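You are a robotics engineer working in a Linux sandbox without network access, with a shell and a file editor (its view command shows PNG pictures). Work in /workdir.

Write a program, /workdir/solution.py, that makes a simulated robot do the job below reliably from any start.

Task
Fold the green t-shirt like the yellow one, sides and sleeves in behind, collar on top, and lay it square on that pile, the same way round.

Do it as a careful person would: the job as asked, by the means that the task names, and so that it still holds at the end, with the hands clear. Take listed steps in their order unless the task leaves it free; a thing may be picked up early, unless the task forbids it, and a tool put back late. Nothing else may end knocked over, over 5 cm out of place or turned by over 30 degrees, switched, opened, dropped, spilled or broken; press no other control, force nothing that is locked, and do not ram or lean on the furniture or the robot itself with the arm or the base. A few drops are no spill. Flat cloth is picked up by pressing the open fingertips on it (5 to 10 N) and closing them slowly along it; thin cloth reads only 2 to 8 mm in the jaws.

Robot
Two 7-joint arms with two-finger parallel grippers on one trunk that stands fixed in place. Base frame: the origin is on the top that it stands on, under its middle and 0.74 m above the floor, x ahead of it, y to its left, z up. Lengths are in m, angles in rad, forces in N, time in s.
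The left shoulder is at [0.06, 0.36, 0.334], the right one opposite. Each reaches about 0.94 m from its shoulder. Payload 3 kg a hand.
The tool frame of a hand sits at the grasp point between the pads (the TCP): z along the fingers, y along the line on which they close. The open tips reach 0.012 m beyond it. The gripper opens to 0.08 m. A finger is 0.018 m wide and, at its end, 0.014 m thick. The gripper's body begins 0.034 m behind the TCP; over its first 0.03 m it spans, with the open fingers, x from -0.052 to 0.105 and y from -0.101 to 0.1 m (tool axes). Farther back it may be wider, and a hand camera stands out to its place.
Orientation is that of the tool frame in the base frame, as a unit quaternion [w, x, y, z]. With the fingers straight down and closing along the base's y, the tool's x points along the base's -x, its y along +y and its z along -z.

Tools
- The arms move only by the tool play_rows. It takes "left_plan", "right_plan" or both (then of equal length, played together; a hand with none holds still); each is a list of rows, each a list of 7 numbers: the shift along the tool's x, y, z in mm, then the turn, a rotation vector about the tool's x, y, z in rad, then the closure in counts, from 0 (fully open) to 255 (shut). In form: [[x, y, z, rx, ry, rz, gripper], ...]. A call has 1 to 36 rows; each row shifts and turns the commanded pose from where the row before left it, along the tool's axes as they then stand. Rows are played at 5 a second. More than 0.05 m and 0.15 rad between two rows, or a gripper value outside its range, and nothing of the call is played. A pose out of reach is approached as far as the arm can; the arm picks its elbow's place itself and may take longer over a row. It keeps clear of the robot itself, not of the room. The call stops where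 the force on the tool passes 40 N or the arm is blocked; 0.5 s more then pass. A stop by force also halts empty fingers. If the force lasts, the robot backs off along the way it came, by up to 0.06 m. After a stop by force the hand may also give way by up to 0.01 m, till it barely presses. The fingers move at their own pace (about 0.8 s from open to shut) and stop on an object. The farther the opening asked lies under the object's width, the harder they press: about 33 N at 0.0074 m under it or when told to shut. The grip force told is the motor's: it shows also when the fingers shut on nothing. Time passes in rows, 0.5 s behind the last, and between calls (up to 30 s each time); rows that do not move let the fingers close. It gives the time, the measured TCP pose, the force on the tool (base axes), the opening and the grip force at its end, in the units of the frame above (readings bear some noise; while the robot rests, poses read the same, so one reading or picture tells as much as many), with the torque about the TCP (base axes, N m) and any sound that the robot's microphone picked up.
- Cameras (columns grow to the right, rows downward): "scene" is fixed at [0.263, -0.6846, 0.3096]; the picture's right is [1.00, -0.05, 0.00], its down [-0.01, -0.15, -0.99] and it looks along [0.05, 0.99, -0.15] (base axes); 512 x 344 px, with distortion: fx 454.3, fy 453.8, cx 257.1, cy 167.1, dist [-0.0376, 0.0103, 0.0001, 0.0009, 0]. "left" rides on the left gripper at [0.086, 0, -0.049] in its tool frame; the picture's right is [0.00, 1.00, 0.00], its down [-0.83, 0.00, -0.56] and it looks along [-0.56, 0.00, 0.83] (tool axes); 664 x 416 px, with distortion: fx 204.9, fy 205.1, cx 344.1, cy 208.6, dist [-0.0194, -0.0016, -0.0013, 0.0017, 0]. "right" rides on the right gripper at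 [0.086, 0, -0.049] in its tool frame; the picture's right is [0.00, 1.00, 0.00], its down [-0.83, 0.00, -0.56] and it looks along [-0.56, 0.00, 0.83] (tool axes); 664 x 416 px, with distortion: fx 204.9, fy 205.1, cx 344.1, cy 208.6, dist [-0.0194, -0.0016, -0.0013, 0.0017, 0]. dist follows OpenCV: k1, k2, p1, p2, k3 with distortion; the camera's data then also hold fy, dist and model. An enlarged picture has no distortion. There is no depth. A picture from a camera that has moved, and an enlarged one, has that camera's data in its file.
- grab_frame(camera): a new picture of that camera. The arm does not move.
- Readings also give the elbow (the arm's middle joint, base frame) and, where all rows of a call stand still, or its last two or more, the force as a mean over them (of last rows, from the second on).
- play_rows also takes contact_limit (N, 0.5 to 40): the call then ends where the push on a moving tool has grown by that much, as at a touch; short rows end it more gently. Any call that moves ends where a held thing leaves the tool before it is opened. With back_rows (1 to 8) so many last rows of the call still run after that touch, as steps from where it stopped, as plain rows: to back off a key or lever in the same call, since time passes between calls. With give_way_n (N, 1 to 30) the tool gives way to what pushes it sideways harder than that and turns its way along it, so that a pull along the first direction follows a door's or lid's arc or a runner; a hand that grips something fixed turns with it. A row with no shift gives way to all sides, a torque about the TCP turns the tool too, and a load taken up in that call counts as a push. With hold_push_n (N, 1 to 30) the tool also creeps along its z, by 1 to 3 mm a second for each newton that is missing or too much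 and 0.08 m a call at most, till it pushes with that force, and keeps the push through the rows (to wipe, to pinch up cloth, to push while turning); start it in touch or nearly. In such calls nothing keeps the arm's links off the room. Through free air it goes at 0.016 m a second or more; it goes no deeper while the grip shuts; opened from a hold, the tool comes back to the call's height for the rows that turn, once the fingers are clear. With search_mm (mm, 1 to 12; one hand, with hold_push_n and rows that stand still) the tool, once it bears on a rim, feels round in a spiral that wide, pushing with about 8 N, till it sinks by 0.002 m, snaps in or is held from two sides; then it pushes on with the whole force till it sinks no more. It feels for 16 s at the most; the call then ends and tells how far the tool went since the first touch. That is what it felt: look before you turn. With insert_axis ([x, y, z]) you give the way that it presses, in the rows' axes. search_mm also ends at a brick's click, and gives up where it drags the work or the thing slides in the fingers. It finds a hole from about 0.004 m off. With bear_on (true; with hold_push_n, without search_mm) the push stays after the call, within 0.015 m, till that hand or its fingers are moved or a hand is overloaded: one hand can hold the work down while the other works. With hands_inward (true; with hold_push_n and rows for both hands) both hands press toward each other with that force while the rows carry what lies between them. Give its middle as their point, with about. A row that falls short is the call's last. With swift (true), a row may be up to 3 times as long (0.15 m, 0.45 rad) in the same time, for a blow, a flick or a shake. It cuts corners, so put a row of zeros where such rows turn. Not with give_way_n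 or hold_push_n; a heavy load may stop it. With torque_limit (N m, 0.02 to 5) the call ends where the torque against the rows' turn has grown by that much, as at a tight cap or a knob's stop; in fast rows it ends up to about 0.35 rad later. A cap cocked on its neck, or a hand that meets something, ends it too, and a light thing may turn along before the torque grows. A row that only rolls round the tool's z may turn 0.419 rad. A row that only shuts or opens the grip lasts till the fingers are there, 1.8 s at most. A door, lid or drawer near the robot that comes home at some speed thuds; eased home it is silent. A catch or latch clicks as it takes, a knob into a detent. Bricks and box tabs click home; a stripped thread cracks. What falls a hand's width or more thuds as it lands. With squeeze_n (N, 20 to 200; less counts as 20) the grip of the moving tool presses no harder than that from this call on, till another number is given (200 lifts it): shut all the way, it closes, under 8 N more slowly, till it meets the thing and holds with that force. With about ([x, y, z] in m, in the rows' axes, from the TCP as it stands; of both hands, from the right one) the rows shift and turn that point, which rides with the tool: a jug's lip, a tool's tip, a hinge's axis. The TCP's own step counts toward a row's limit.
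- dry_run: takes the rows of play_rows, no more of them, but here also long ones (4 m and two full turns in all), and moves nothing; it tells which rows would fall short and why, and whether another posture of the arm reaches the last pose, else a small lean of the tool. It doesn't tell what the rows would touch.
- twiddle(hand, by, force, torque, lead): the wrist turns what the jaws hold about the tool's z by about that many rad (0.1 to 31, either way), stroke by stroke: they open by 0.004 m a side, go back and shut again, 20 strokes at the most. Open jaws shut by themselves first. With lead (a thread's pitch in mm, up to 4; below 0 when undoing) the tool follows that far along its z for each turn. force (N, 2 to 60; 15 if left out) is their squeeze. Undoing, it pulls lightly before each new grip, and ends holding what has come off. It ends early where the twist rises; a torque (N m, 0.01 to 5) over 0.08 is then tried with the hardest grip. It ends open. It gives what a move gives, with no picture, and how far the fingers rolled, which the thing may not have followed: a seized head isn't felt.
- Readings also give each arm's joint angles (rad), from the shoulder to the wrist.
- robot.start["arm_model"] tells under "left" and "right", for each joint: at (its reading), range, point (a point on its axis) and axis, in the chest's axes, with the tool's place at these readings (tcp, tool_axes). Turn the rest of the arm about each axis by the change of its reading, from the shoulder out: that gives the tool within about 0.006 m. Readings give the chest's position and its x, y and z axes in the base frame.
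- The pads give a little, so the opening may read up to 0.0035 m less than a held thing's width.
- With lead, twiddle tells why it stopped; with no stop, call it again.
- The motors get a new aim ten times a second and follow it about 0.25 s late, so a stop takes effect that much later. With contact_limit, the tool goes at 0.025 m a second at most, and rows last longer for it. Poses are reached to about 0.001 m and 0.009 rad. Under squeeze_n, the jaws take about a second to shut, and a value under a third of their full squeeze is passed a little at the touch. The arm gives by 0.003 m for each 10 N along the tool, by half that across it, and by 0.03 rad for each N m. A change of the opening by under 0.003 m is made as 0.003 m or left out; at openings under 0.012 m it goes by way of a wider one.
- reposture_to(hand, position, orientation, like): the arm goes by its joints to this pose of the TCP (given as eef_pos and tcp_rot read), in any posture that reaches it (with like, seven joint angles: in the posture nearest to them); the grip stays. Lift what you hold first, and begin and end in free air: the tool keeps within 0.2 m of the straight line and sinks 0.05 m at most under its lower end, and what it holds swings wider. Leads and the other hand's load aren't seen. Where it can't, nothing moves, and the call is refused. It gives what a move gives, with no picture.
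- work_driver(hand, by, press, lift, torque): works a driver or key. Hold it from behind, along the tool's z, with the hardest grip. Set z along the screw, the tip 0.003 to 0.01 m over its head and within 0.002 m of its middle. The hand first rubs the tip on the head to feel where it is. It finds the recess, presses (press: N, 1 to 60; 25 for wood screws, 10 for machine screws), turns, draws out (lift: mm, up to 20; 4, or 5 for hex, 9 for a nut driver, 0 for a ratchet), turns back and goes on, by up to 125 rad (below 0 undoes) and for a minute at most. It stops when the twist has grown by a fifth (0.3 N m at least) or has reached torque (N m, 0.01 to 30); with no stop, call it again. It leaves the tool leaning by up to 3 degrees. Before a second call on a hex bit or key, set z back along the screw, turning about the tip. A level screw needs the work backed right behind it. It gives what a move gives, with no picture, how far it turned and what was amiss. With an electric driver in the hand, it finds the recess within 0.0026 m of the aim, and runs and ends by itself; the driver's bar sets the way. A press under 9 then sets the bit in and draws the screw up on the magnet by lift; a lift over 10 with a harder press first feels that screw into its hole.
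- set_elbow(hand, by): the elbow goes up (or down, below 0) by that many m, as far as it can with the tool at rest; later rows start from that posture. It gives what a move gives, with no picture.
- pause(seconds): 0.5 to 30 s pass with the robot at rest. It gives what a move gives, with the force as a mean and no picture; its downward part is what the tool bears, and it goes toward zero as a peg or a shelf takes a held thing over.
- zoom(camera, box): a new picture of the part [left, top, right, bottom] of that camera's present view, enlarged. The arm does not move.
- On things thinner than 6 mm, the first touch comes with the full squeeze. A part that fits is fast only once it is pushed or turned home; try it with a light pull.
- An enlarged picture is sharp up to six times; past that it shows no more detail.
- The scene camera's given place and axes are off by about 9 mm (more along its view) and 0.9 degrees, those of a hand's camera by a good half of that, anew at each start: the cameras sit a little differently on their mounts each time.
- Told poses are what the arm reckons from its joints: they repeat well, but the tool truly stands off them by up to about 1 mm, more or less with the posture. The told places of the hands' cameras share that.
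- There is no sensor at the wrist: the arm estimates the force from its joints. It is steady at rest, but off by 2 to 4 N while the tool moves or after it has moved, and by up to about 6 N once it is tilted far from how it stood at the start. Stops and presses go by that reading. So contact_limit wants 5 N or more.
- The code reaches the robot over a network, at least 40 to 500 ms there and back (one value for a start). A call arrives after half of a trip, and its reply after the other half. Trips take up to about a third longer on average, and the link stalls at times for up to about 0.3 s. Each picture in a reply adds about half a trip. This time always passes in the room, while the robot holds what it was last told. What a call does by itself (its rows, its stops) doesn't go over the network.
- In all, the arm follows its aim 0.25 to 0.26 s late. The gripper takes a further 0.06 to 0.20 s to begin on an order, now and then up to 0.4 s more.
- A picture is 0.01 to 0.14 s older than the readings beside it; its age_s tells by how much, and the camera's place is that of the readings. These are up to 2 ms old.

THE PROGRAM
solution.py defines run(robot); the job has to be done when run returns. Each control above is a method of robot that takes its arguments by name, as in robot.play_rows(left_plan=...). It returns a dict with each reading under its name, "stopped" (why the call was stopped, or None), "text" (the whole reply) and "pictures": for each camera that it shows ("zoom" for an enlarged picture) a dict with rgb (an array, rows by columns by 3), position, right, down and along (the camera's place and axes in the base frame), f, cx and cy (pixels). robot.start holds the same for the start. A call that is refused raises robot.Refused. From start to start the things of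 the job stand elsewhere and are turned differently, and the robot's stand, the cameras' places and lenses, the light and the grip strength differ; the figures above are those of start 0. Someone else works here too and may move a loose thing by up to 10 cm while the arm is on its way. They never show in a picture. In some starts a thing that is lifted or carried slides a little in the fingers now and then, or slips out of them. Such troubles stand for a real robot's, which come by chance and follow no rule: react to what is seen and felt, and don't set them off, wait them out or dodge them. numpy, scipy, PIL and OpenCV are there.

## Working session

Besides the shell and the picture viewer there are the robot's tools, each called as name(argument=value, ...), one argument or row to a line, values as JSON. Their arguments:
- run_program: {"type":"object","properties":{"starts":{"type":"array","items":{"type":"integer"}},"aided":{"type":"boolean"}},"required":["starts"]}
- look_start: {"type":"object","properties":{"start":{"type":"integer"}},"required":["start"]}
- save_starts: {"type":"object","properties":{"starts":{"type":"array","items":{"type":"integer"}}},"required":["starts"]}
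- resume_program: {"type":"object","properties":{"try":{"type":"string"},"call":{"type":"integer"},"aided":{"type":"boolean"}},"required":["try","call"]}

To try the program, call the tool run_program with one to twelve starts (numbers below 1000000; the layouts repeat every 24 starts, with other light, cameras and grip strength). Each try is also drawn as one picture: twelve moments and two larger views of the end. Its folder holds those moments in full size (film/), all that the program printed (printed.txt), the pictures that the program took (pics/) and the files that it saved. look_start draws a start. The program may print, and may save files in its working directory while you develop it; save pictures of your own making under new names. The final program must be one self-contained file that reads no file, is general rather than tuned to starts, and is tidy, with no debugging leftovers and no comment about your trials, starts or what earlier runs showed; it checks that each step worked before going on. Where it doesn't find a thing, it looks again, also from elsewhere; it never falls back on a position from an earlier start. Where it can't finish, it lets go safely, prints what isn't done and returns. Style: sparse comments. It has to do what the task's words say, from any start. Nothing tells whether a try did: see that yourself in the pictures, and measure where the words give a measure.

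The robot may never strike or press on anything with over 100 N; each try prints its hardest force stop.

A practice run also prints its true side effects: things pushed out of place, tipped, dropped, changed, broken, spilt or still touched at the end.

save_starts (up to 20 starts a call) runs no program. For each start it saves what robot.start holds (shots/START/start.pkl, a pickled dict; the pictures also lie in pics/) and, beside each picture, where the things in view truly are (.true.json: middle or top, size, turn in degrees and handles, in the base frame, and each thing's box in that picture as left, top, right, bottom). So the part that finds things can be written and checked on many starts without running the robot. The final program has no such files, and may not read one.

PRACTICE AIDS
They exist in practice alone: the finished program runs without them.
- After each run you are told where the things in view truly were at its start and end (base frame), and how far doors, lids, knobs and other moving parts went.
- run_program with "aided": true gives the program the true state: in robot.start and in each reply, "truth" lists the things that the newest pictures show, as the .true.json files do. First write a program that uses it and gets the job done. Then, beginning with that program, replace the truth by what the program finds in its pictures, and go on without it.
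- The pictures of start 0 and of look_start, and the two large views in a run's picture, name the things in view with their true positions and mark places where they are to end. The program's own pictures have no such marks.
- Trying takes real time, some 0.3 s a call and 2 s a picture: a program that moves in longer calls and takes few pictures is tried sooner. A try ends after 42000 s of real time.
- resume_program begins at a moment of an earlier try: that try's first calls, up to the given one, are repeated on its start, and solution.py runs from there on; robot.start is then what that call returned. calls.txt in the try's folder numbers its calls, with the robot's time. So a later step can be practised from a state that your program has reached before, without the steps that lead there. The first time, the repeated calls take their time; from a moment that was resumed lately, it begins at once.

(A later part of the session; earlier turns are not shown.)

View /workdir/tmp/sheet0.png

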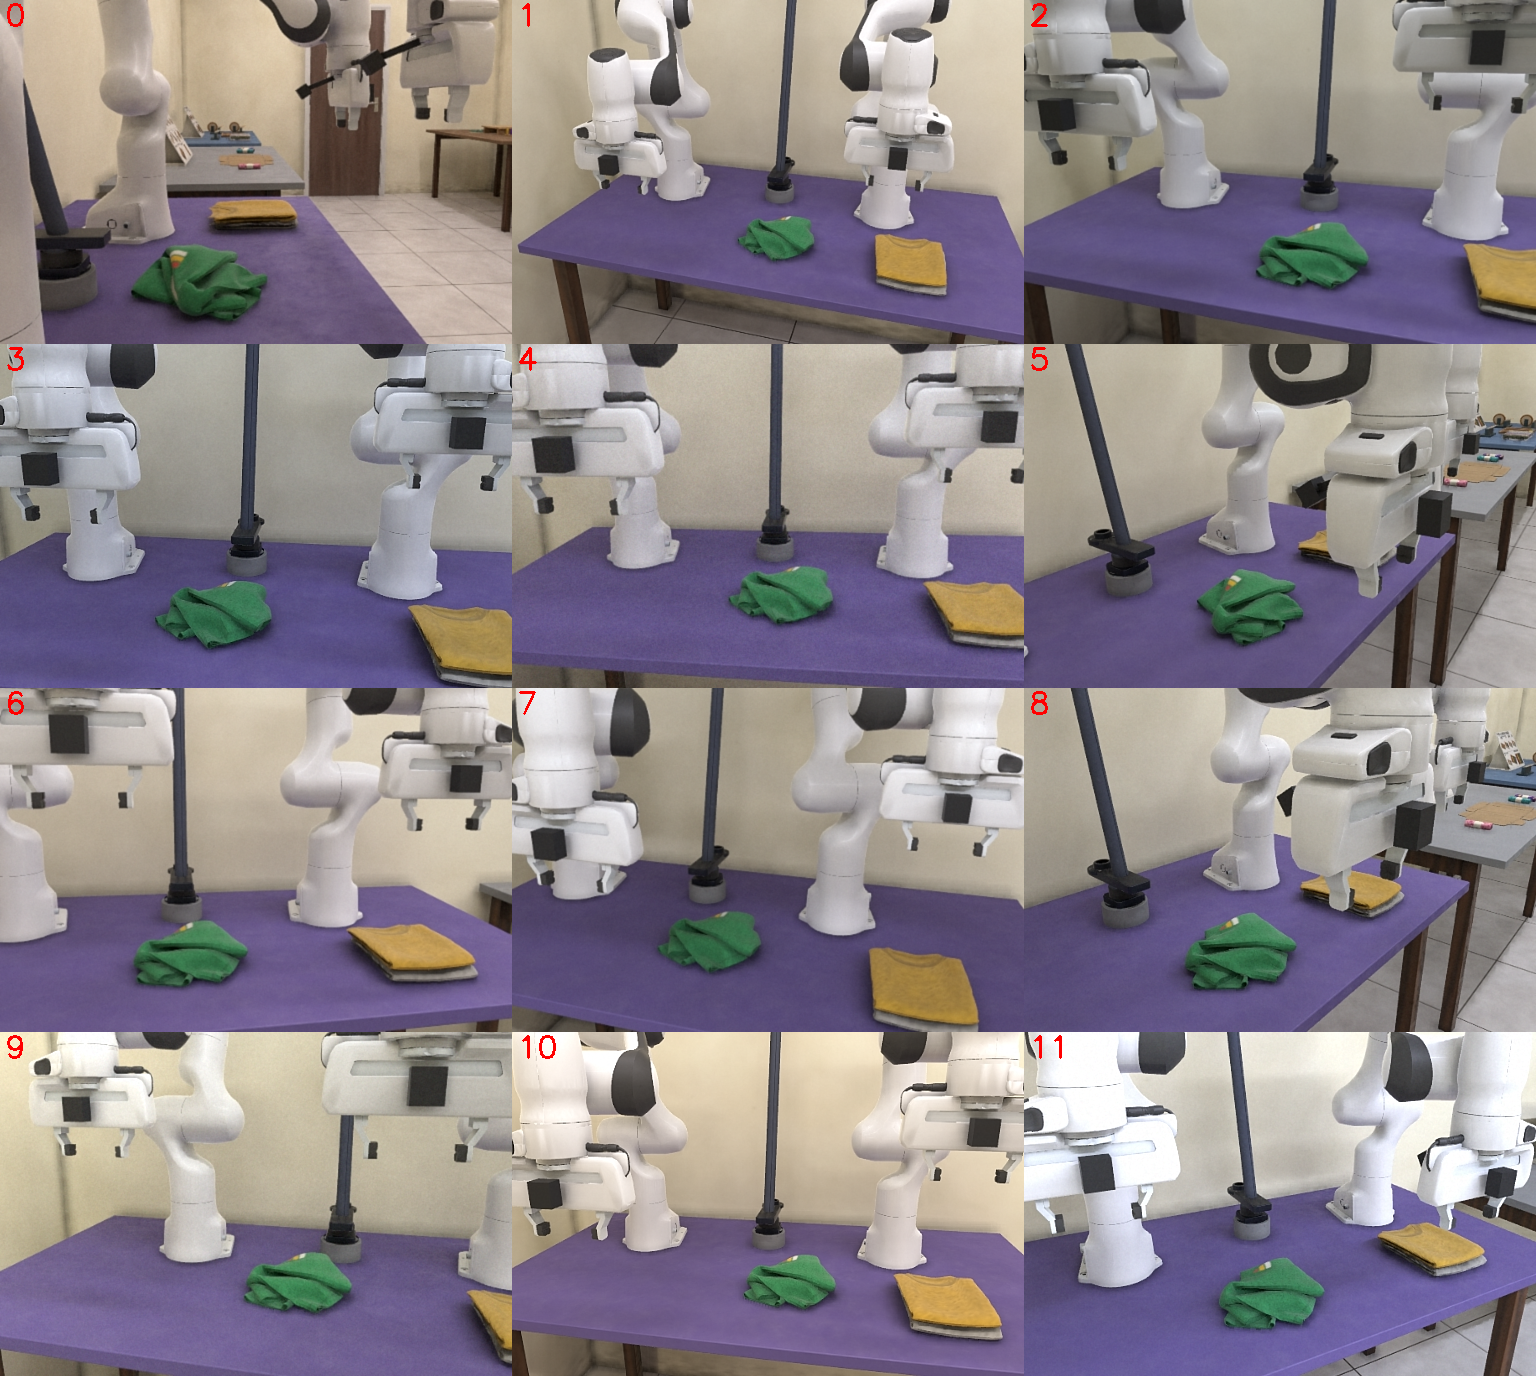

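View /workdir/tmp/sheet1.png

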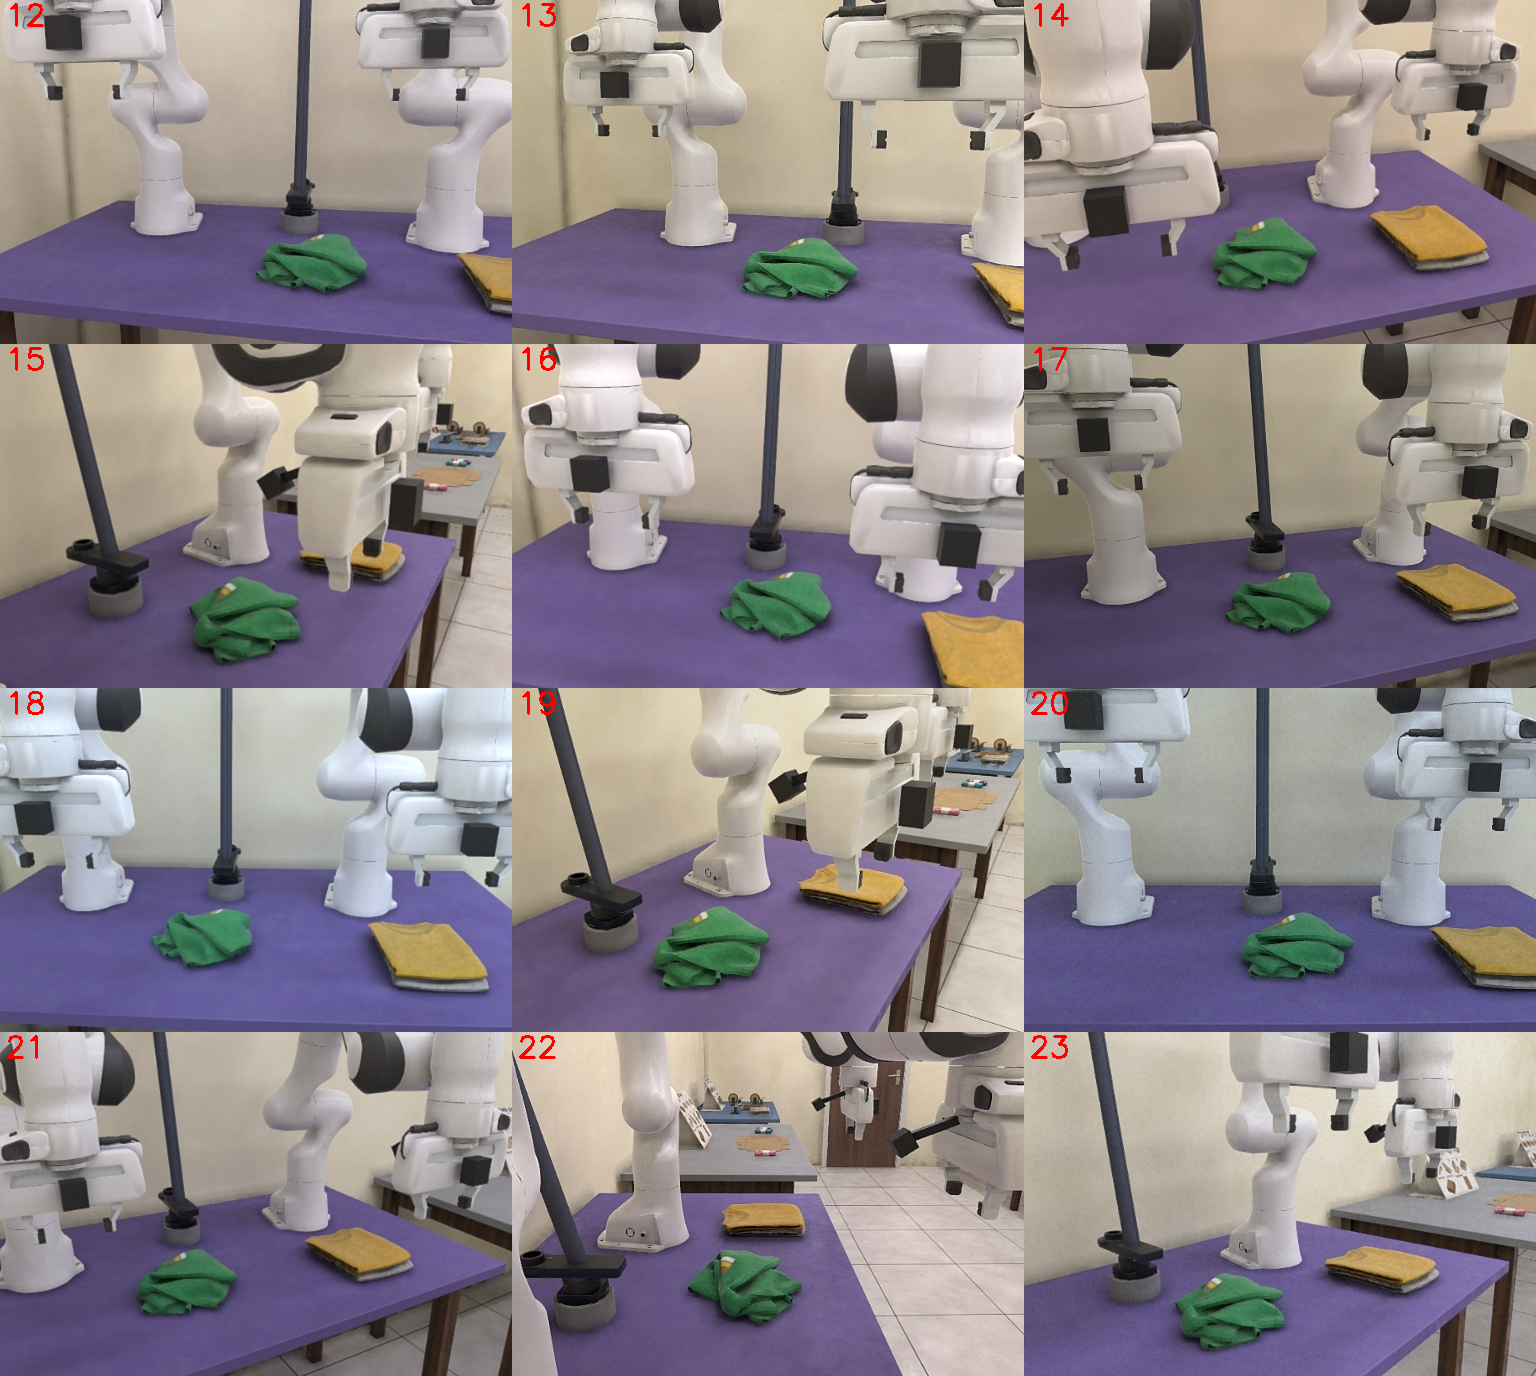

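```bash
cd /workdir; cat > solution.py <<'E'
import numpy as np, cv2, os, time, pickle
from scipy.spatial.transform import Rotation as Rot, Slerp

def down(yaw=0.0, pitch=0.0):
    base = Rot.from_matrix(np.diag([-1.0, 1.0, -1.0]))
    return Rot.from_euler('z', yaw) * Rot.from_euler('y', pitch) * base

class Bot:
    def __init__(s, robot):
        s.r = robot; s.last = robot.start
        s.grip = {h: 0 if robot.start[h+'_grip_width']>0.04 else 255 for h in ('left','right')}
    def pose(s, h):
        q = s.last[h+'_tcp_rot']
        return np.array(s.last[h+'_eef_pos']), Rot.from_quat([q[1],q[2],q[3],q[0]])
    def move(s, step=0.04, turn=0.14, **goal):
        kw = {k: goal.pop(k) for k in list(goal) if k not in ('left','right')}
        n = 1
        for h,(p,R) in goal.items():
            p0,R0 = s.pose(h)
            n = max(n, int(np.ceil(np.linalg.norm(np.array(p)-p0)/step)), int(np.ceil((R0.inv()*R).magnitude()/turn)))
        plans = {}
        for h,(p,R) in goal.items():
            p0,R0 = s.pose(h); d=(np.array(p)-p0)/n; rv=(R0.inv()*R).as_rotvec()/n
            rows=[]; Rc=R0
            for i in range(n):
                rows.append([*map(float,Rc.inv().apply(d)*1000), *map(float,rv), s.grip[h]]); Rc=Rc*Rot.from_rotvec(rv)
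            plans[h+'_plan']=rows
        for i in range(0,n,36):
            s.last = s.r.play_rows(**{k:v[i:i+36] for k,v in plans.items()}, **kw)
        return s.last

def run(robot):
    print(os.getcwd(), os.listdir('.'), os.path.exists('/workdir/shots'))
    b = Bot(robot)
    t=time.time()
    r=b.move(left=([0.36,0.44,0.30],down(0,0.594)), right=([0.30,-0.02,0.30],down(0,0.594)))
    print(r['text'], time.time()-t, r.keys(), r['pictures'].keys())
    for c in ('left','right'):
        t=time.time()
        r=robot.grab_frame(camera=c); print(r['text'], time.time()-t)
        t=time.time()
        r=robot.zoom(camera=c, box=[230,110,460,310]); print(r['text'], time.time()-t)
        print({k:(v if k!='rgb' else v.shape) for k,v in r['pictures']['zoom'].items()})
    r=b.move(left=([0.36,0.44,0.55],down(0,0.594)), right=([0.30,-0.15,0.55],down(0,0.594)))
    print(r['text'])
    robot.grab_frame(camera='right')
    robot.grab_frame(camera='left')
E
```

```text
(no output)
```

run_program(
  starts=[0],
  aided=true,
)

```text
start 0: the program ran to its end; ended at 8 s after 8 calls; force stops 0; side effects: none; picture: runs/004_start0/film.png
truly, at the start (base frame, m): green t-shirt middle [0.217, 0.018, 0.022], its own corners (two of the hem, then the upper outer ends) [[0.268, 0.04, 0.003], [0.212, 0.013, 0.002], [0.185, 0.081, 0.001], [0.258, -0.098, 0.002]], the middle of its top edge [0.17, -0.016, 0.002], 22% lying open; folded yellow t-shirt middle [0.319, 0.435, 0.031], turned 91.0 degrees; folded cream t-shirt middle [0.32, 0.443, 0.01], turned 89.0 degrees
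truly, at the end (base frame, m): green t-shirt middle [0.217, 0.018, 0.022], its own corners (two of the hem, then the upper outer ends) [[0.268, 0.04, 0.003], [0.212, 0.013, 0.002], [0.185, 0.081, 0.001], [0.258, -0.098, 0.002]], the middle of its top edge [0.17, -0.016, 0.002], 22% lying open
e: [-0.2, 0.5, 0.1]
right_moment: [-0.11, 0.03, -0.16]
right_grip_width: 0.08
right_grasp_force: 0.0
right_joint angles: [0.539, -0.105, 0.229, 2.264, 0.421, 1.45, 0.609]
right_elbow: [0.091, -0.3199, 0.657]
left joints allow a turn about the tool's z of: [3.665, -2.269]
right joints allow a turn about the tool's z of: [1.396, -4.189]
chest position: [-0.0, 0.0002, 0.3339]
chest axes: [[1.0, -0.0001, 0.0], [0.0001, 1.0, 0.0], [0.0, 0.0, 1.0]] 6.858736276626587 dict_keys(['stopped', 'text', 'time', 'left_eef_pos', 'left_tcp_rot', 'left_ft_force', 'left_moment', 'left_grip_width', 'left_grasp_force', 'left_joint angles', 'left_elbow', 'right_eef_pos', 'right_tcp_rot', 'right_ft_force', 'right_moment', 'right_grip_width', 'right_grasp_force', 'right_joint angles', 'right_elbow', "left joints allow a turn about the tool's z of", "right joints allow a turn about the tool's z of", 'chest position', 'chest axes', 'truth', 'pictures']) dict_keys([])
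taken 2.27390456199646
2.05 times; it has an f, cx and cy of its own 2.6557817459106445
{'position': array([0.3159, 0.4402, 0.389 ]), 'right': array([-0.0011,  1.    , -0.0015]), 'down': array([1.    , 0.0011, 0.0064]), 'along': array([ 0.0064, -0.0015, -1.    ]), 'f': 419.9, 'cx': 330.9, 'cy': 203.8, 'age_s': 0.046, 'rgb': (415, 664, 3)}
taken 2.9092981815338135
2.05 times; it has an f, cx and cy of its own 2.295628309249878
{'position': array([ 0.2569, -0.0195,  0.3882]), 'right': array([-0.0025,  1.    , -0.0026]), 'down': array([1.0e+00, 2.5e-03, 9.0e-04]), 'along': array([ 9.0e-04, -2.6e-03, -1.0e+00]), 'f': 419.9, 'cx': 330.9, 'cy': 203.8, 'age_s': 0.045, 'rgb': (415, 664, 3)}
time: 7.0
left_eef_pos: [0.3614, 0.4389, 0.5509]
left_tcp_rot: [-0.291, 0.001, 0.957, 0.0]
left_ft_force: [0.0, 0.7, 0.4]
left_moment: [-0.06, -0.04, 0.18]
left_grip_width: 0.08
left_grasp_force: 0.1
left_joint angles: [-0.051, -0.339, -0.096, 1.831, -0.134, 2.231, -0.183]
left_elbow: [0.032, 0.3669, 0.6589]
right_eef_pos: [0.2997, -0.1509, 0.5504]
right_tcp_rot: [-0.293, 0.001, 0.956, 0.002]
right_ft_force: [-3.4, 0.2, -0.6]
right_moment: [-0.07, -0.25, -0.11]
right_grip_width: 0.08
right_grasp_force: 0.1
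right_joint angles: [0.433, -0.389, 0.045, 1.901, 0.333, 2.147, 0.579]
right_elbow: [0.0189, -0.3749, 0.658]
left joints allow a turn about the tool's z of: [5.76, -2.443]
right joints allow a turn about the tool's z of: [1.571, -5.934]
chest position: [-0.0, 0.0002, 0.3339]
chest axes: [[1.0, 0.0, 0.0], [0.0, 1.0, 0.0], [0.0, 0.0, 1.0]]
```

```bash
cd /workdir; ls -R runs/004_start0; head -c 1500 runs/004_start0/printed.txt; cat runs/004_start0/calls.txt
```

```text
runs/004_start0:
calls.txt
film
film.png
pics
printed.txt
solution.py

runs/004_start0/film:
00_0s.png
01_0s.png
02_0s.png
03_7s.png
04_7s.png
05_7s.png
06_7s.png
07_7s.png
08_7s.png
09_8s.png
10_8s.png
11_8s.png

runs/004_start0/pics:
000_left.json
000_left.png
000_right.json
000_right.png
000_scene.json
000_scene.png
002_left.json
002_left.png
003_zoom.json
003_zoom.png
004_right.json
004_right.png
005_zoom.json
005_zoom.png
008_right.json
008_right.png
009_left.json
009_left.png
/workdir/runs/004_start0 ['.link', 'solution.py', 'printed.txt', 'pics'] True
time: 2.1
left_eef_pos: [0.3599, 0.4398, 0.2998]
left_tcp_rot: [-0.29, 0.0, 0.957, -0.002]
left_ft_force: [-0.1, 1.6, 0.8]
left_moment: [-0.12, 0.09, 0.3]
left_grip_width: 0.08
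left_grasp_force: 0.1
left_joint angles: [-0.054, -0.314, -0.131, 2.457, -0.129, 1.58, -0.129]
left_elbow: [0.0399, 0.37, 0.66]
right_eef_pos: [0.2998, -0.0196, 0.2994]
right_tcp_rot: [-0.292, -0.001, 0.956, -0.002]
right_ft_force: [-0.2, 0.5, 0.1]
right_moment: [-0.11, 0.03, -0.16]
right_grip_width: 0.08
right_grasp_force: 0.0
right_joint angles: [0.539, -0.105, 0.229, 2.264, 0.421, 1.45, 0.609]
right_elbow: [0.091, -0.3199, 0.657]
left joints allow a turn about the tool's z of: [3.665, -2.269]
right joints allow a turn about the tool's z of: [1.396, -4.189]
chest position: [-0.0, 0.0002, 0.3339]
chest axes: [[1.0, -0.0001, 0.0], [0.0001, 1.0, 0.0], [0.0, 0.0, 1.0]] 6.858736276626587 dict_keys(['stopped', 'text', 'time', 'left_eef_pos', 'left_tcp_rot', 'left_ft_force', 'left_moment', 'left_grip_width', 'left_grasp_force', 'left_joint angles', 'left_elbow', 'right_eef_pos', 'right_tcp_rot', 'right_ft_force', 'right_moment', 'right_grip_width', 'right_grasp_force', 'right_joint angles', 'right_elbow', "left joints allow a turn about the tool's z of", "right joints allow a turn about the tool's z of", 'chest position', 'chest axes', 'truth', 'pictures']) dict_keys([])
taken 2.27390456199646
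2.05 times; it has an f, cx and cy of1 2.1 s play_rows
2 2.6 s grab_frame
3 3.2 s zoom
4 3.8 s grab_frame
5 4.4 s zoom
6 7.0 s play_rows
7 7.4 s grab_frame
8 8.0 s grab_frame
```

View /workdir/runs/004_start0/film.png

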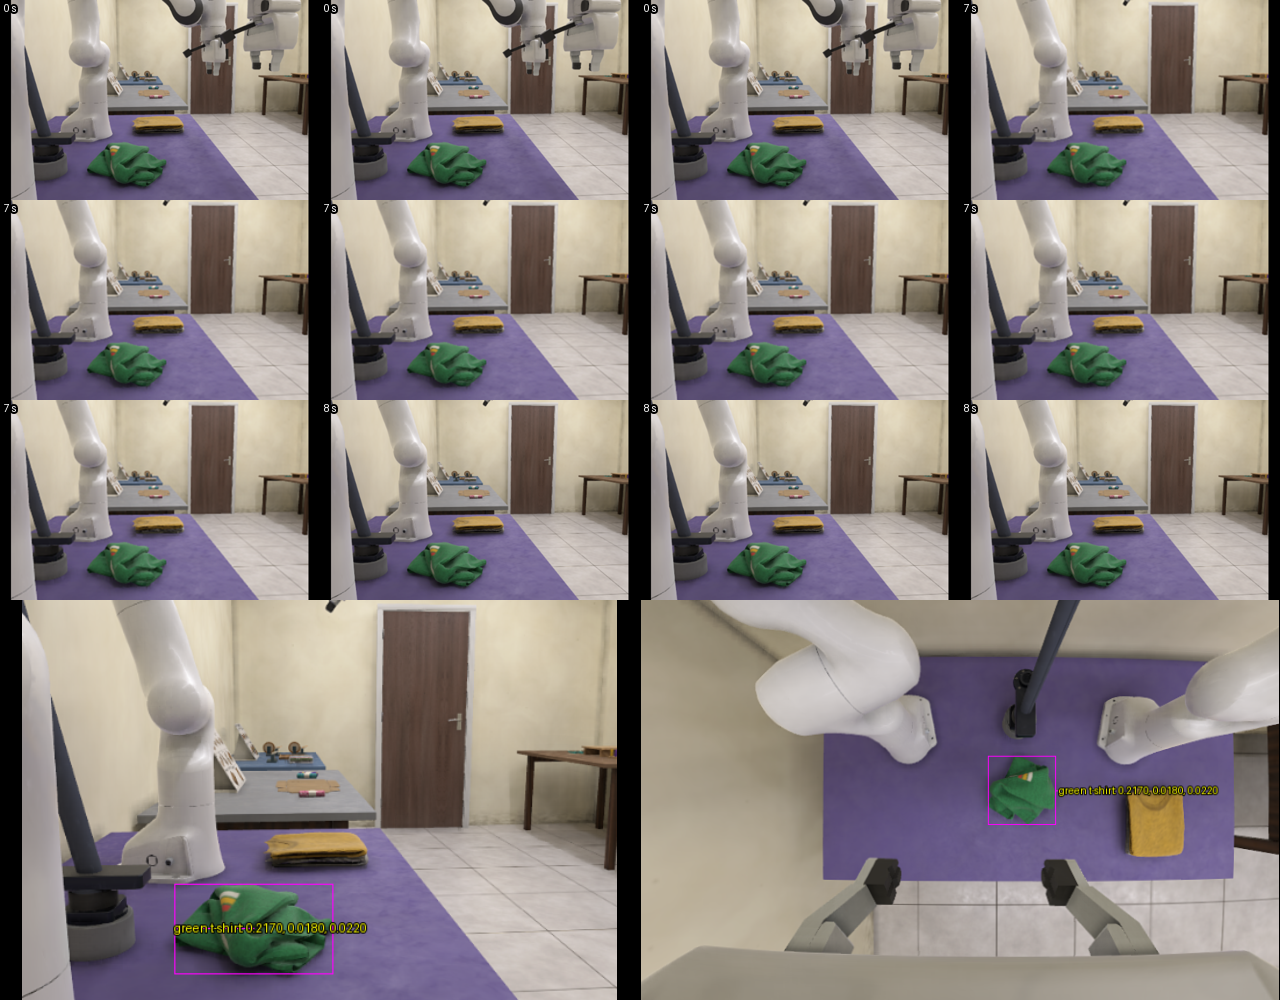

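```bash
cd /workdir; python3 -c "
import cv2,numpy as np
p='runs/004_start0/pics/'
a=[cv2.resize(cv2.imread(p+n+'.png'),(664,416)) for n in ['003_zoom','005_zoom','008_right','009_left']]
cv2.imwrite('tmp/a.png',np.vstack([np.hstack(a[:2]),np.hstack(a[2:])]))"
```

```text
(no output)
```

View /workdir/tmp/a.png

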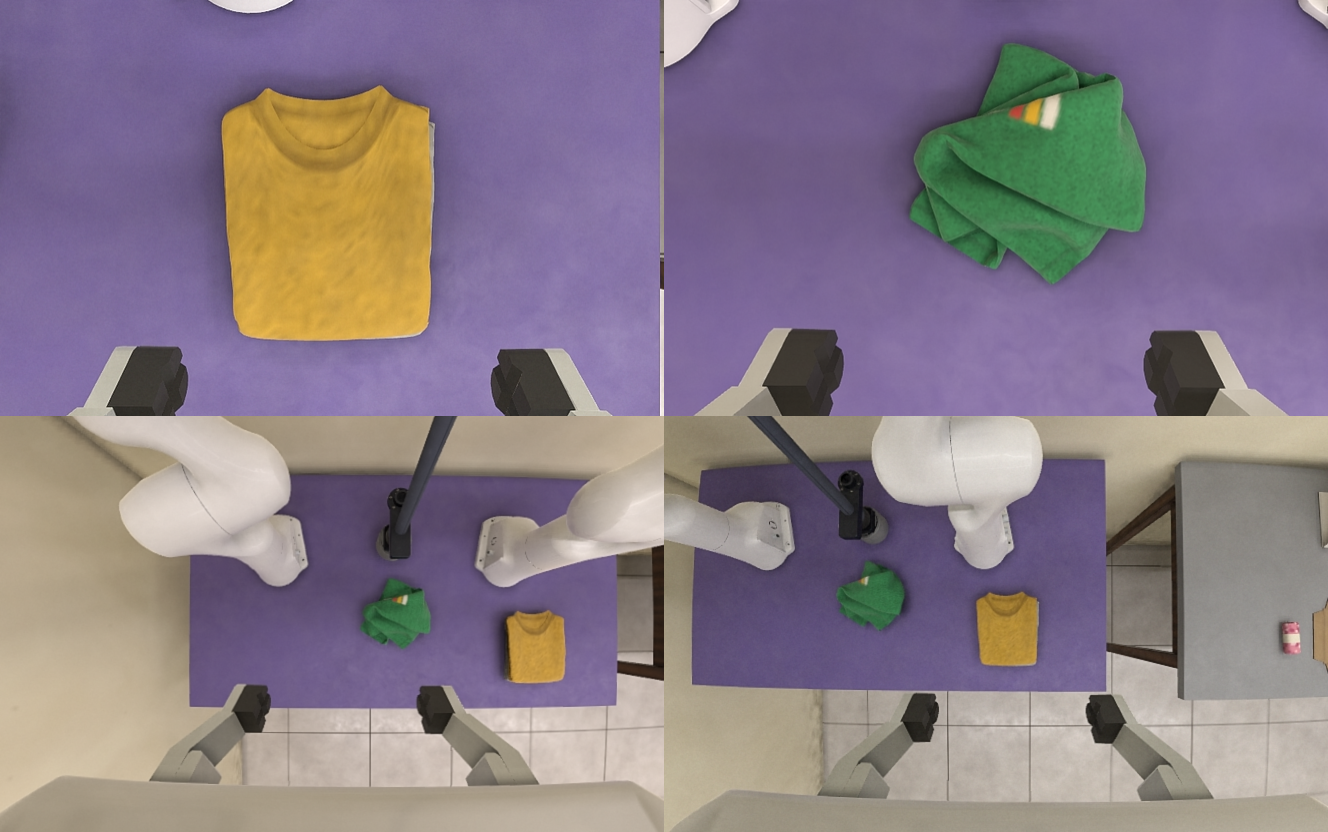

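```bash
cd /workdir; mkdir -p dev; cat > dev/lib.py <<'E'
import numpy as np, cv2, os, time, pickle
from scipy.spatial.transform import Rotation as Rot, Slerp
np.set_printoptions(precision=3, suppress=True, linewidth=160)
HANDS=('left','right')
CAM_OFF=np.array([0.086,0,-0.049]); CAM_TILT=0.594
def down(yaw=0.0, pitch=0.0, roll=0.0):
    base = Rot.from_matrix(np.diag([-1.0, 1.0, -1.0]))
    return Rot.from_euler('z', yaw) * Rot.from_euler('y', pitch) * Rot.from_euler('x', roll) * base
def frame(z, x):
    z=np.array(z,float); z/=np.linalg.norm(z); x=np.array(x,float); x-=z*(x@z); x/=np.linalg.norm(x)
    return Rot.from_matrix(np.c_[x,np.cross(z,x),z])
def cam_pose(eye, target, up):
    """tool pose whose camera sits at eye and looks at target, picture top toward up"""
    eye=np.array(eye,float)
    R=frame(np.array(target)-eye, up)*Rot.from_euler('y',CAM_TILT)
    return eye-R.apply(CAM_OFF), R
def counts(w): return int(round(255*(1-w/0.08)))

class Bot:
    def __init__(s, robot):
        s.r = robot; s.last = robot.start; s.t0=time.time(); s.n=0
        s.grip = {h: 255 if robot.start[h+'_grasp_force']>5 else int(np.clip(counts(robot.start[h+'_grip_width']),0,255)) for h in HANDS}
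    def pose(s, h):
        q = s.last[h+'_tcp_rot']
        return np.array(s.last[h+'_eef_pos']), Rot.from_quat([q[1],q[2],q[3],q[0]])
    def log(s, tag):
        r=s.last
        print(f"[{tag}] t={r['time']:.1f} real={time.time()-s.t0:.0f} stop={r['stopped']}", *[f"{h[0]}:{np.array(r[h+'_eef_pos'])} w={r[h+'_grip_width']:.4f} F={np.array(r[h+'_ft_force'])}" for h in HANDS], flush=True)
        head=r['text'].split('time:')[0].strip()
        if head: print('    ',head)
    def truth(s):
        for t in s.last.get('truth',[]) or []:
            if 'green' in t['name']: print('   truth',{k:t[k] for k in t if k in('own_corners','neck','lies_open','top_z')}); return t
    def play(s, tracks, tag='', **kw):
        """tracks: hand -> list of (p,R,grip), one per row"""
        n=len(next(iter(tracks.values())))
        plans={}
        for h,tr in tracks.items():
            p0,R0=s.pose(h); rows=[]
            for p,R,g in tr:
                rows.append([*map(float,R0.inv().apply(np.array(p)-p0)*1000),*map(float,(R0.inv()*R).as_rotvec()),int(g)])
                p0,R0=np.array(p),R
            s.grip[h]=tr[-1][2]
            plans[h+'_plan']=rows
        for i in range(0,n,36):
            s.last=s.r.play_rows(**{k:v[i:i+36] for k,v in plans.items()},**kw)
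            s.log(tag)
            if s.last['stopped']: break
        return s.last
    def path(s, *goals, step=0.045, turn=0.14, tag='', **kw):
        """goals: dicts hand -> (p,R[,grip]) with optional 'step' / 'n'"""
        hands=[h for h in HANDS if any(h in g for g in goals)]
        cur={h:(*s.pose(h),s.grip[h]) for h in hands}; tracks={h:[] for h in hands}
        for g in goals:
            tgt={}
            for h in hands:
                t=g.get(h,cur[h])
                tgt[h]=(np.array(cur[h][0] if t[0] is None else t[0],float), cur[h][1] if t[1] is None else t[1], t[2] if len(t)>2 else cur[h][2])
            n=g.get('n',1)
            for h in hands:
                n=max(n,int(np.ceil(np.linalg.norm(tgt[h][0]-cur[h][0])/g.get('step',step))),int(np.ceil((cur[h][1].inv()*tgt[h][1]).magnitude()/turn)))
            for h in hands:
                rv=(cur[h][1].inv()*tgt[h][1]).as_rotvec()
                for i in range(1,n+1):
                    f=i/n
                    tracks[h].append((cur[h][0]*(1-f)+tgt[h][0]*f, cur[h][1]*Rot.from_rotvec(rv*f), round(cur[h][2]*(1-f)+tgt[h][2]*f)))
            cur=tgt
        return s.play(tracks,tag,**kw)
    def pic(s,cam,box=None,name=None):
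        r=s.r.zoom(camera=cam,box=box) if box is not None else s.r.grab_frame(camera=cam)
        p=r['pictures']['zoom' if box is not None else cam]
        s.n+=1
        pickle.dump((p,r.get('truth'),s.last and {k:v for k,v in s.last.items() if k!='pictures'}),open(f'p{s.n:02d}_{name or cam}.pkl','wb'))
        for t in r.get('truth',[]) or []:
            if 'green' in t['name']: print('   truth',{k:t[k] for k in t if k in('own_corners','neck','lies_open','top_z')})
        s.tr=r.get('truth')
        return p
E
cat > dev/mk.sh <<'E'
#!/bin/bash
cat /workdir/dev/lib.py "$@" > /workdir/solution.py
E
chmod +x dev/mk.sh
cat > dev/sheet.py <<'E'
import sys,glob,cv2,numpy as np
run=sorted(glob.glob(f'/workdir/runs/{sys.argv[1]}*'))[0]
fs=[f for f in sorted(glob.glob(run+'/pics/*.png')) if '/000_' not in f]
if len(sys.argv)>2: fs=eval('fs['+sys.argv[2]+']')
cols=int(sys.argv[3]) if len(sys.argv)>3 else 2
W=1328//cols if cols<3 else 1590//cols;H=W*416//664
ims=[]
for f in fs:
    im=cv2.imread(f); k=min(W/im.shape[1],H/im.shape[0]); im=cv2.resize(im,None,fx=k,fy=k,interpolation=cv2.INTER_AREA)
    c=np.zeros((H,W,3),np.uint8); c[:im.shape[0],:im.shape[1]]=im[:H,:W]
    cv2.putText(c,f.split('/')[-1][:-4],(4,16),0,0.5,(0,0,255),1); ims.append(c)
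while len(ims)%cols: ims.append(np.zeros((H,W,3),np.uint8))
cv2.imwrite('/workdir/tmp/a.png',np.vstack([np.hstack(ims[i:i+cols]) for i in range(0,len(ims),cols)]))
E
cat > dev/e1.py <<'E'
def run(robot):
    b=Bot(robot)
    p=np.array([0.262,-0.083,0])
    R=down(0.3)
    b.path({'right':(p+[0,0,0.10],R,counts(0.04)),'left':cam_pose([0.33,0.38,0.36],[0.33,-0.1,0.30],[0,0,1]) if 0 else ([0.45,0.35,0.35],down(0,0))},{'right':(p+[0,0,0.025],R)},tag='approach')
    b.pic('right')
    b.path({'right':(None,None),'n':5},hold_push_n=7,tag='press')
    b.path({'right':(None,None,255),'n':6},{'right':(None,None),'n':2},hold_push_n=7,tag='close')
    b.pic('right')
    b.path({'right':(p+[0,0,0.15],R)},tag='lift')
    b.pic('scene')
    b.path({'right':([0.38,-0.1,0.70],down(0.3,0))},tag='lift')
    b.pic('scene')
    P,Q=cam_pose([0.38,0.35,0.40],[0.38,-0.1,0.36],[0,0,1])
    print(P,Q.as_matrix())
    q=Q.as_quat()
    b.last=robot.reposture_to(hand='left',position=list(P),orientation=[q[3],q[0],q[1],q[2]]); b.log('repo')
    print(b.last['text'])
    b.pic('left')
    b.path({'right':(None,down(0.3+0.8,0))},tag='turn')
    b.pic('left')
    b.path({'right':(None,down(0.3+1.6,0))},tag='turn')
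    b.pic('left')
    b.pic('right')
E
dev/mk.sh dev/e1.py
```

```text
(no output)
```

run_program(
  starts=[0],
  aided=true,
)

```text
start 0: the program ran to its end; ended at 28 s after 16 calls; force stops 0; side effects: none; picture: runs/005_start0/film.png
truly, at the start (base frame, m): green t-shirt middle [0.217, 0.018, 0.022], its own corners (two of the hem, then the upper outer ends) [[0.268, 0.04, 0.003], [0.212, 0.013, 0.002], [0.185, 0.081, 0.001], [0.258, -0.098, 0.002]], the middle of its top edge [0.17, -0.016, 0.002], 22% lying open; folded yellow t-shirt middle [0.319, 0.435, 0.031], turned 91.0 degrees; folded cream t-shirt middle [0.32, 0.443, 0.01], turned 89.0 degrees
truly, at the end (base frame, m): green t-shirt middle [0.22, 0.009, 0.02], its own corners (two of the hem, then the upper outer ends) [[0.269, 0.037, 0.002], [0.213, 0.01, 0.002], [0.186, 0.081, 0.001], [0.261, -0.108, 0.006]], the middle of its top edge [0.171, -0.019, 0.003], 23% lying open; folded yellow t-shirt middle [0.319, 0.435, 0.031], turned 91.0 degrees; folded cream t-shirt middle [0.32, 0.443, 0.01], turned 89.0 degrees
.147] w=0.0000 F=[-2.3  2.1 -0.9]
   truth {'top_z': 0.063, 'own_corners': [[0.269, 0.037, 0.002], [0.213, 0.01, 0.002], [0.186, 0.081, 0.001], [0.261, -0.108, 0.006]], 'lies_open': 0.23, 'neck': [0.171, -0.019, 0.003]}
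[lift] t=15.0 real=235 stop=None l:[0.451 0.35  0.35 ] w=0.0800 F=[-0.4 -0.8  1.2] r:[ 0.38  -0.099  0.7  ] w=0.0000 F=[-2.   1.5 -1.4]
   truth {'top_z': 0.063, 'own_corners': [[0.269, 0.037, 0.002], [0.213, 0.01, 0.002], [0.186, 0.081, 0.001], [0.261, -0.108, 0.006]], 'lies_open': 0.23, 'neck': [0.171, -0.019, 0.003]}
[0.38  0.265 0.348] [[ 0.    -1.    -0.   ]
 [ 0.484  0.    -0.875]
 [ 0.875  0.     0.484]]
[repo] t=20.0 real=250 stop=None l:[0.38  0.266 0.348] w=0.0800 F=[-2.9  0.2 -0.3] r:[ 0.38  -0.099  0.7  ] w=0.0000 F=[-2.7  0.9 -0.8]
time: 20.0
left_eef_pos: [0.3797, 0.2657, 0.3485]
left_tcp_rot: [0.608, 0.36, -0.359, 0.61]
left_ft_force: [-2.9, 0.2, -0.3]
left_moment: [-0.16, 0.2, 0.53]
left_grip_width: 0.08
left_grasp_force: 0.1
left_joint angles: [-2.037, -0.642, 1.639, 2.721, 1.609, 2.77, 0.363]
left_elbow: [0.2209, 0.224, 0.584]
right_eef_pos: [0.3799, -0.0988, 0.6999]
right_tcp_rot: [0.0, -0.15, 0.989, -0.001]
right_ft_force: [-2.7, 0.9, -0.8]
right_moment: [-0.15, -0.28, 0.03]
right_grip_width: 0.0
right_grasp_force: 25.9
right_joint angles: [0.449, -0.199, 0.185, 1.297, 0.04, 2.04, 0.349]
right_elbow: [0.0691, -0.339, 0.66]
chest position: [-0.0, 0.0002, 0.3339]
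chest axes: [[1.0, 0.0, 0.0], [0.0, 1.0, 0.0], [0.0, 0.0, 1.0]]
   truth {'top_z': 0.063, 'own_corners': [[0.269, 0.037, 0.002], [0.213, 0.01, 0.002], [0.186, 0.081, 0.001], [0.261, -0.108, 0.006]], 'lies_open': 0.23, 'neck': [0.171, -0.019, 0.003]}
[turn] t=23.6 real=262 stop=None l:[0.38  0.266 0.348] w=0.0800 F=[-2.8  0.2 -0.4] r:[ 0.379 -0.099  0.7  ] w=0.0000 F=[-2.7  3.6 -0.7]
   truth {'top_z': 0.063, 'own_corners': [[0.269, 0.037, 0.002], [0.213, 0.01, 0.002], [0.186, 0.081, 0.001], [0.261, -0.108, 0.006]], 'lies_open': 0.23, 'neck': [0.171, -0.019, 0.003]}
[turn] t=26.3 real=273 stop=None l:[0.38  0.266 0.348] w=0.0800 F=[-2.9  0.2 -0.3] r:[ 0.379 -0.099  0.701] w=0.0000 F=[-2.7  1.2  0. ]
   truth {'top_z': 0.063, 'own_corners': [[0.269, 0.037, 0.002], [0.213, 0.01, 0.002], [0.186, 0.081, 0.001], [0.261, -0.108, 0.006]], 'lies_open': 0.23, 'neck': [0.171, -0.019, 0.003]}
   truth {'top_z': 0.063, 'own_corners': [[0.269, 0.037, 0.002], [0.213, 0.01, 0.002], [0.186, 0.081, 0.001], [0.261, -0.108, 0.006]], 'lies_open': 0.23, 'neck': [0.171, -0.019, 0.003]}
```

```bash
cd /workdir; head -16 runs/005_start0/printed.txt | cut -c1-200; python3 dev/sheet.py 005 :6 3
```

```text
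[approach] t=2.7 real=18 stop=None l:[0.45 0.35 0.35] w=0.0800 F=[-0.2 -0.3  0.7] r:[ 0.261 -0.083  0.025] w=0.0400 F=[-1.5  1.8  1. ]
   truth {'top_z': 0.065, 'own_corners': [[0.268, 0.04, 0.002], [0.212, 0.013, 0.002], [0.185, 0.081, 0.001], [0.256, -0.097, 0.003]], 'lies_open': 0.22, 'neck': [0.17, -0.016, 0.002]}
[press] t=5.2 real=88 stop=None l:[0.45 0.35 0.35] w=0.0800 F=[-0.1 -0.6  0.7] r:[ 0.262 -0.082  0.022] w=0.0400 F=[-4.5  0.6  5.7]
[close] t=8.1 real=164 stop=None l:[0.451 0.35  0.35 ] w=0.0800 F=[-0.1 -0.6  0.7] r:[ 0.263 -0.082  0.021] w=0.0000 F=[-2.   3.5  5.9]
   truth {'top_z': 0.064, 'own_corners': [[0.269, 0.037, 0.002], [0.213, 0.01, 0.002], [0.186, 0.081, 0.001], [0.262, -0.103, 0.008]], 'lies_open': 0.23, 'neck': [0.171, -0.02, 0.003]}
[lift] t=10.9 real=216 stop=None l:[0.45 0.35 0.35] w=0.0800 F=[-0.2 -0.8  1.1] r:[ 0.262 -0.084  0.147] w=0.0000 F=[-2.3  2.1 -0.9]
   truth {'top_z': 0.063, 'own_corners': [[0.269, 0.037, 0.002], [0.213, 0.01, 0.002], [0.186, 0.081, 0.001], [0.261, -0.108, 0.006]], 'lies_open': 0.23, 'neck': [0.171, -0.019, 0.003]}
[lift] t=15.0 real=235 stop=None l:[0.451 0.35  0.35 ] w=0.0800 F=[-0.4 -0.8  1.2] r:[ 0.38  -0.099  0.7  ] w=0.0000 F=[-2.   1.5 -1.4]
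   truth {'top_z': 0.063, 'own_corners': [[0.269, 0.037, 0.002], [0.213, 0.01, 0.002], [0.186, 0.081, 0.001], [0.261, -0.108, 0.006]], 'lies_open': 0.23, 'neck': [0.171, -0.019, 0.003]}
[0.38  0.265 0.348] [[ 0.    -1.    -0.   ]
 [ 0.484  0.    -0.875]
 [ 0.875  0.     0.484]]
[repo] t=20.0 real=250 stop=None l:[0.38  0.266 0.348] w=0.0800 F=[-2.9  0.2 -0.3] r:[ 0.38  -0.099  0.7  ] w=0.0000 F=[-2.7  0.9 -0.8]
time: 20.0
left_eef_pos: [0.3797, 0.2657, 0.3485]
left_tcp_rot: [0.608, 0.36, -0.359, 0.61]
```

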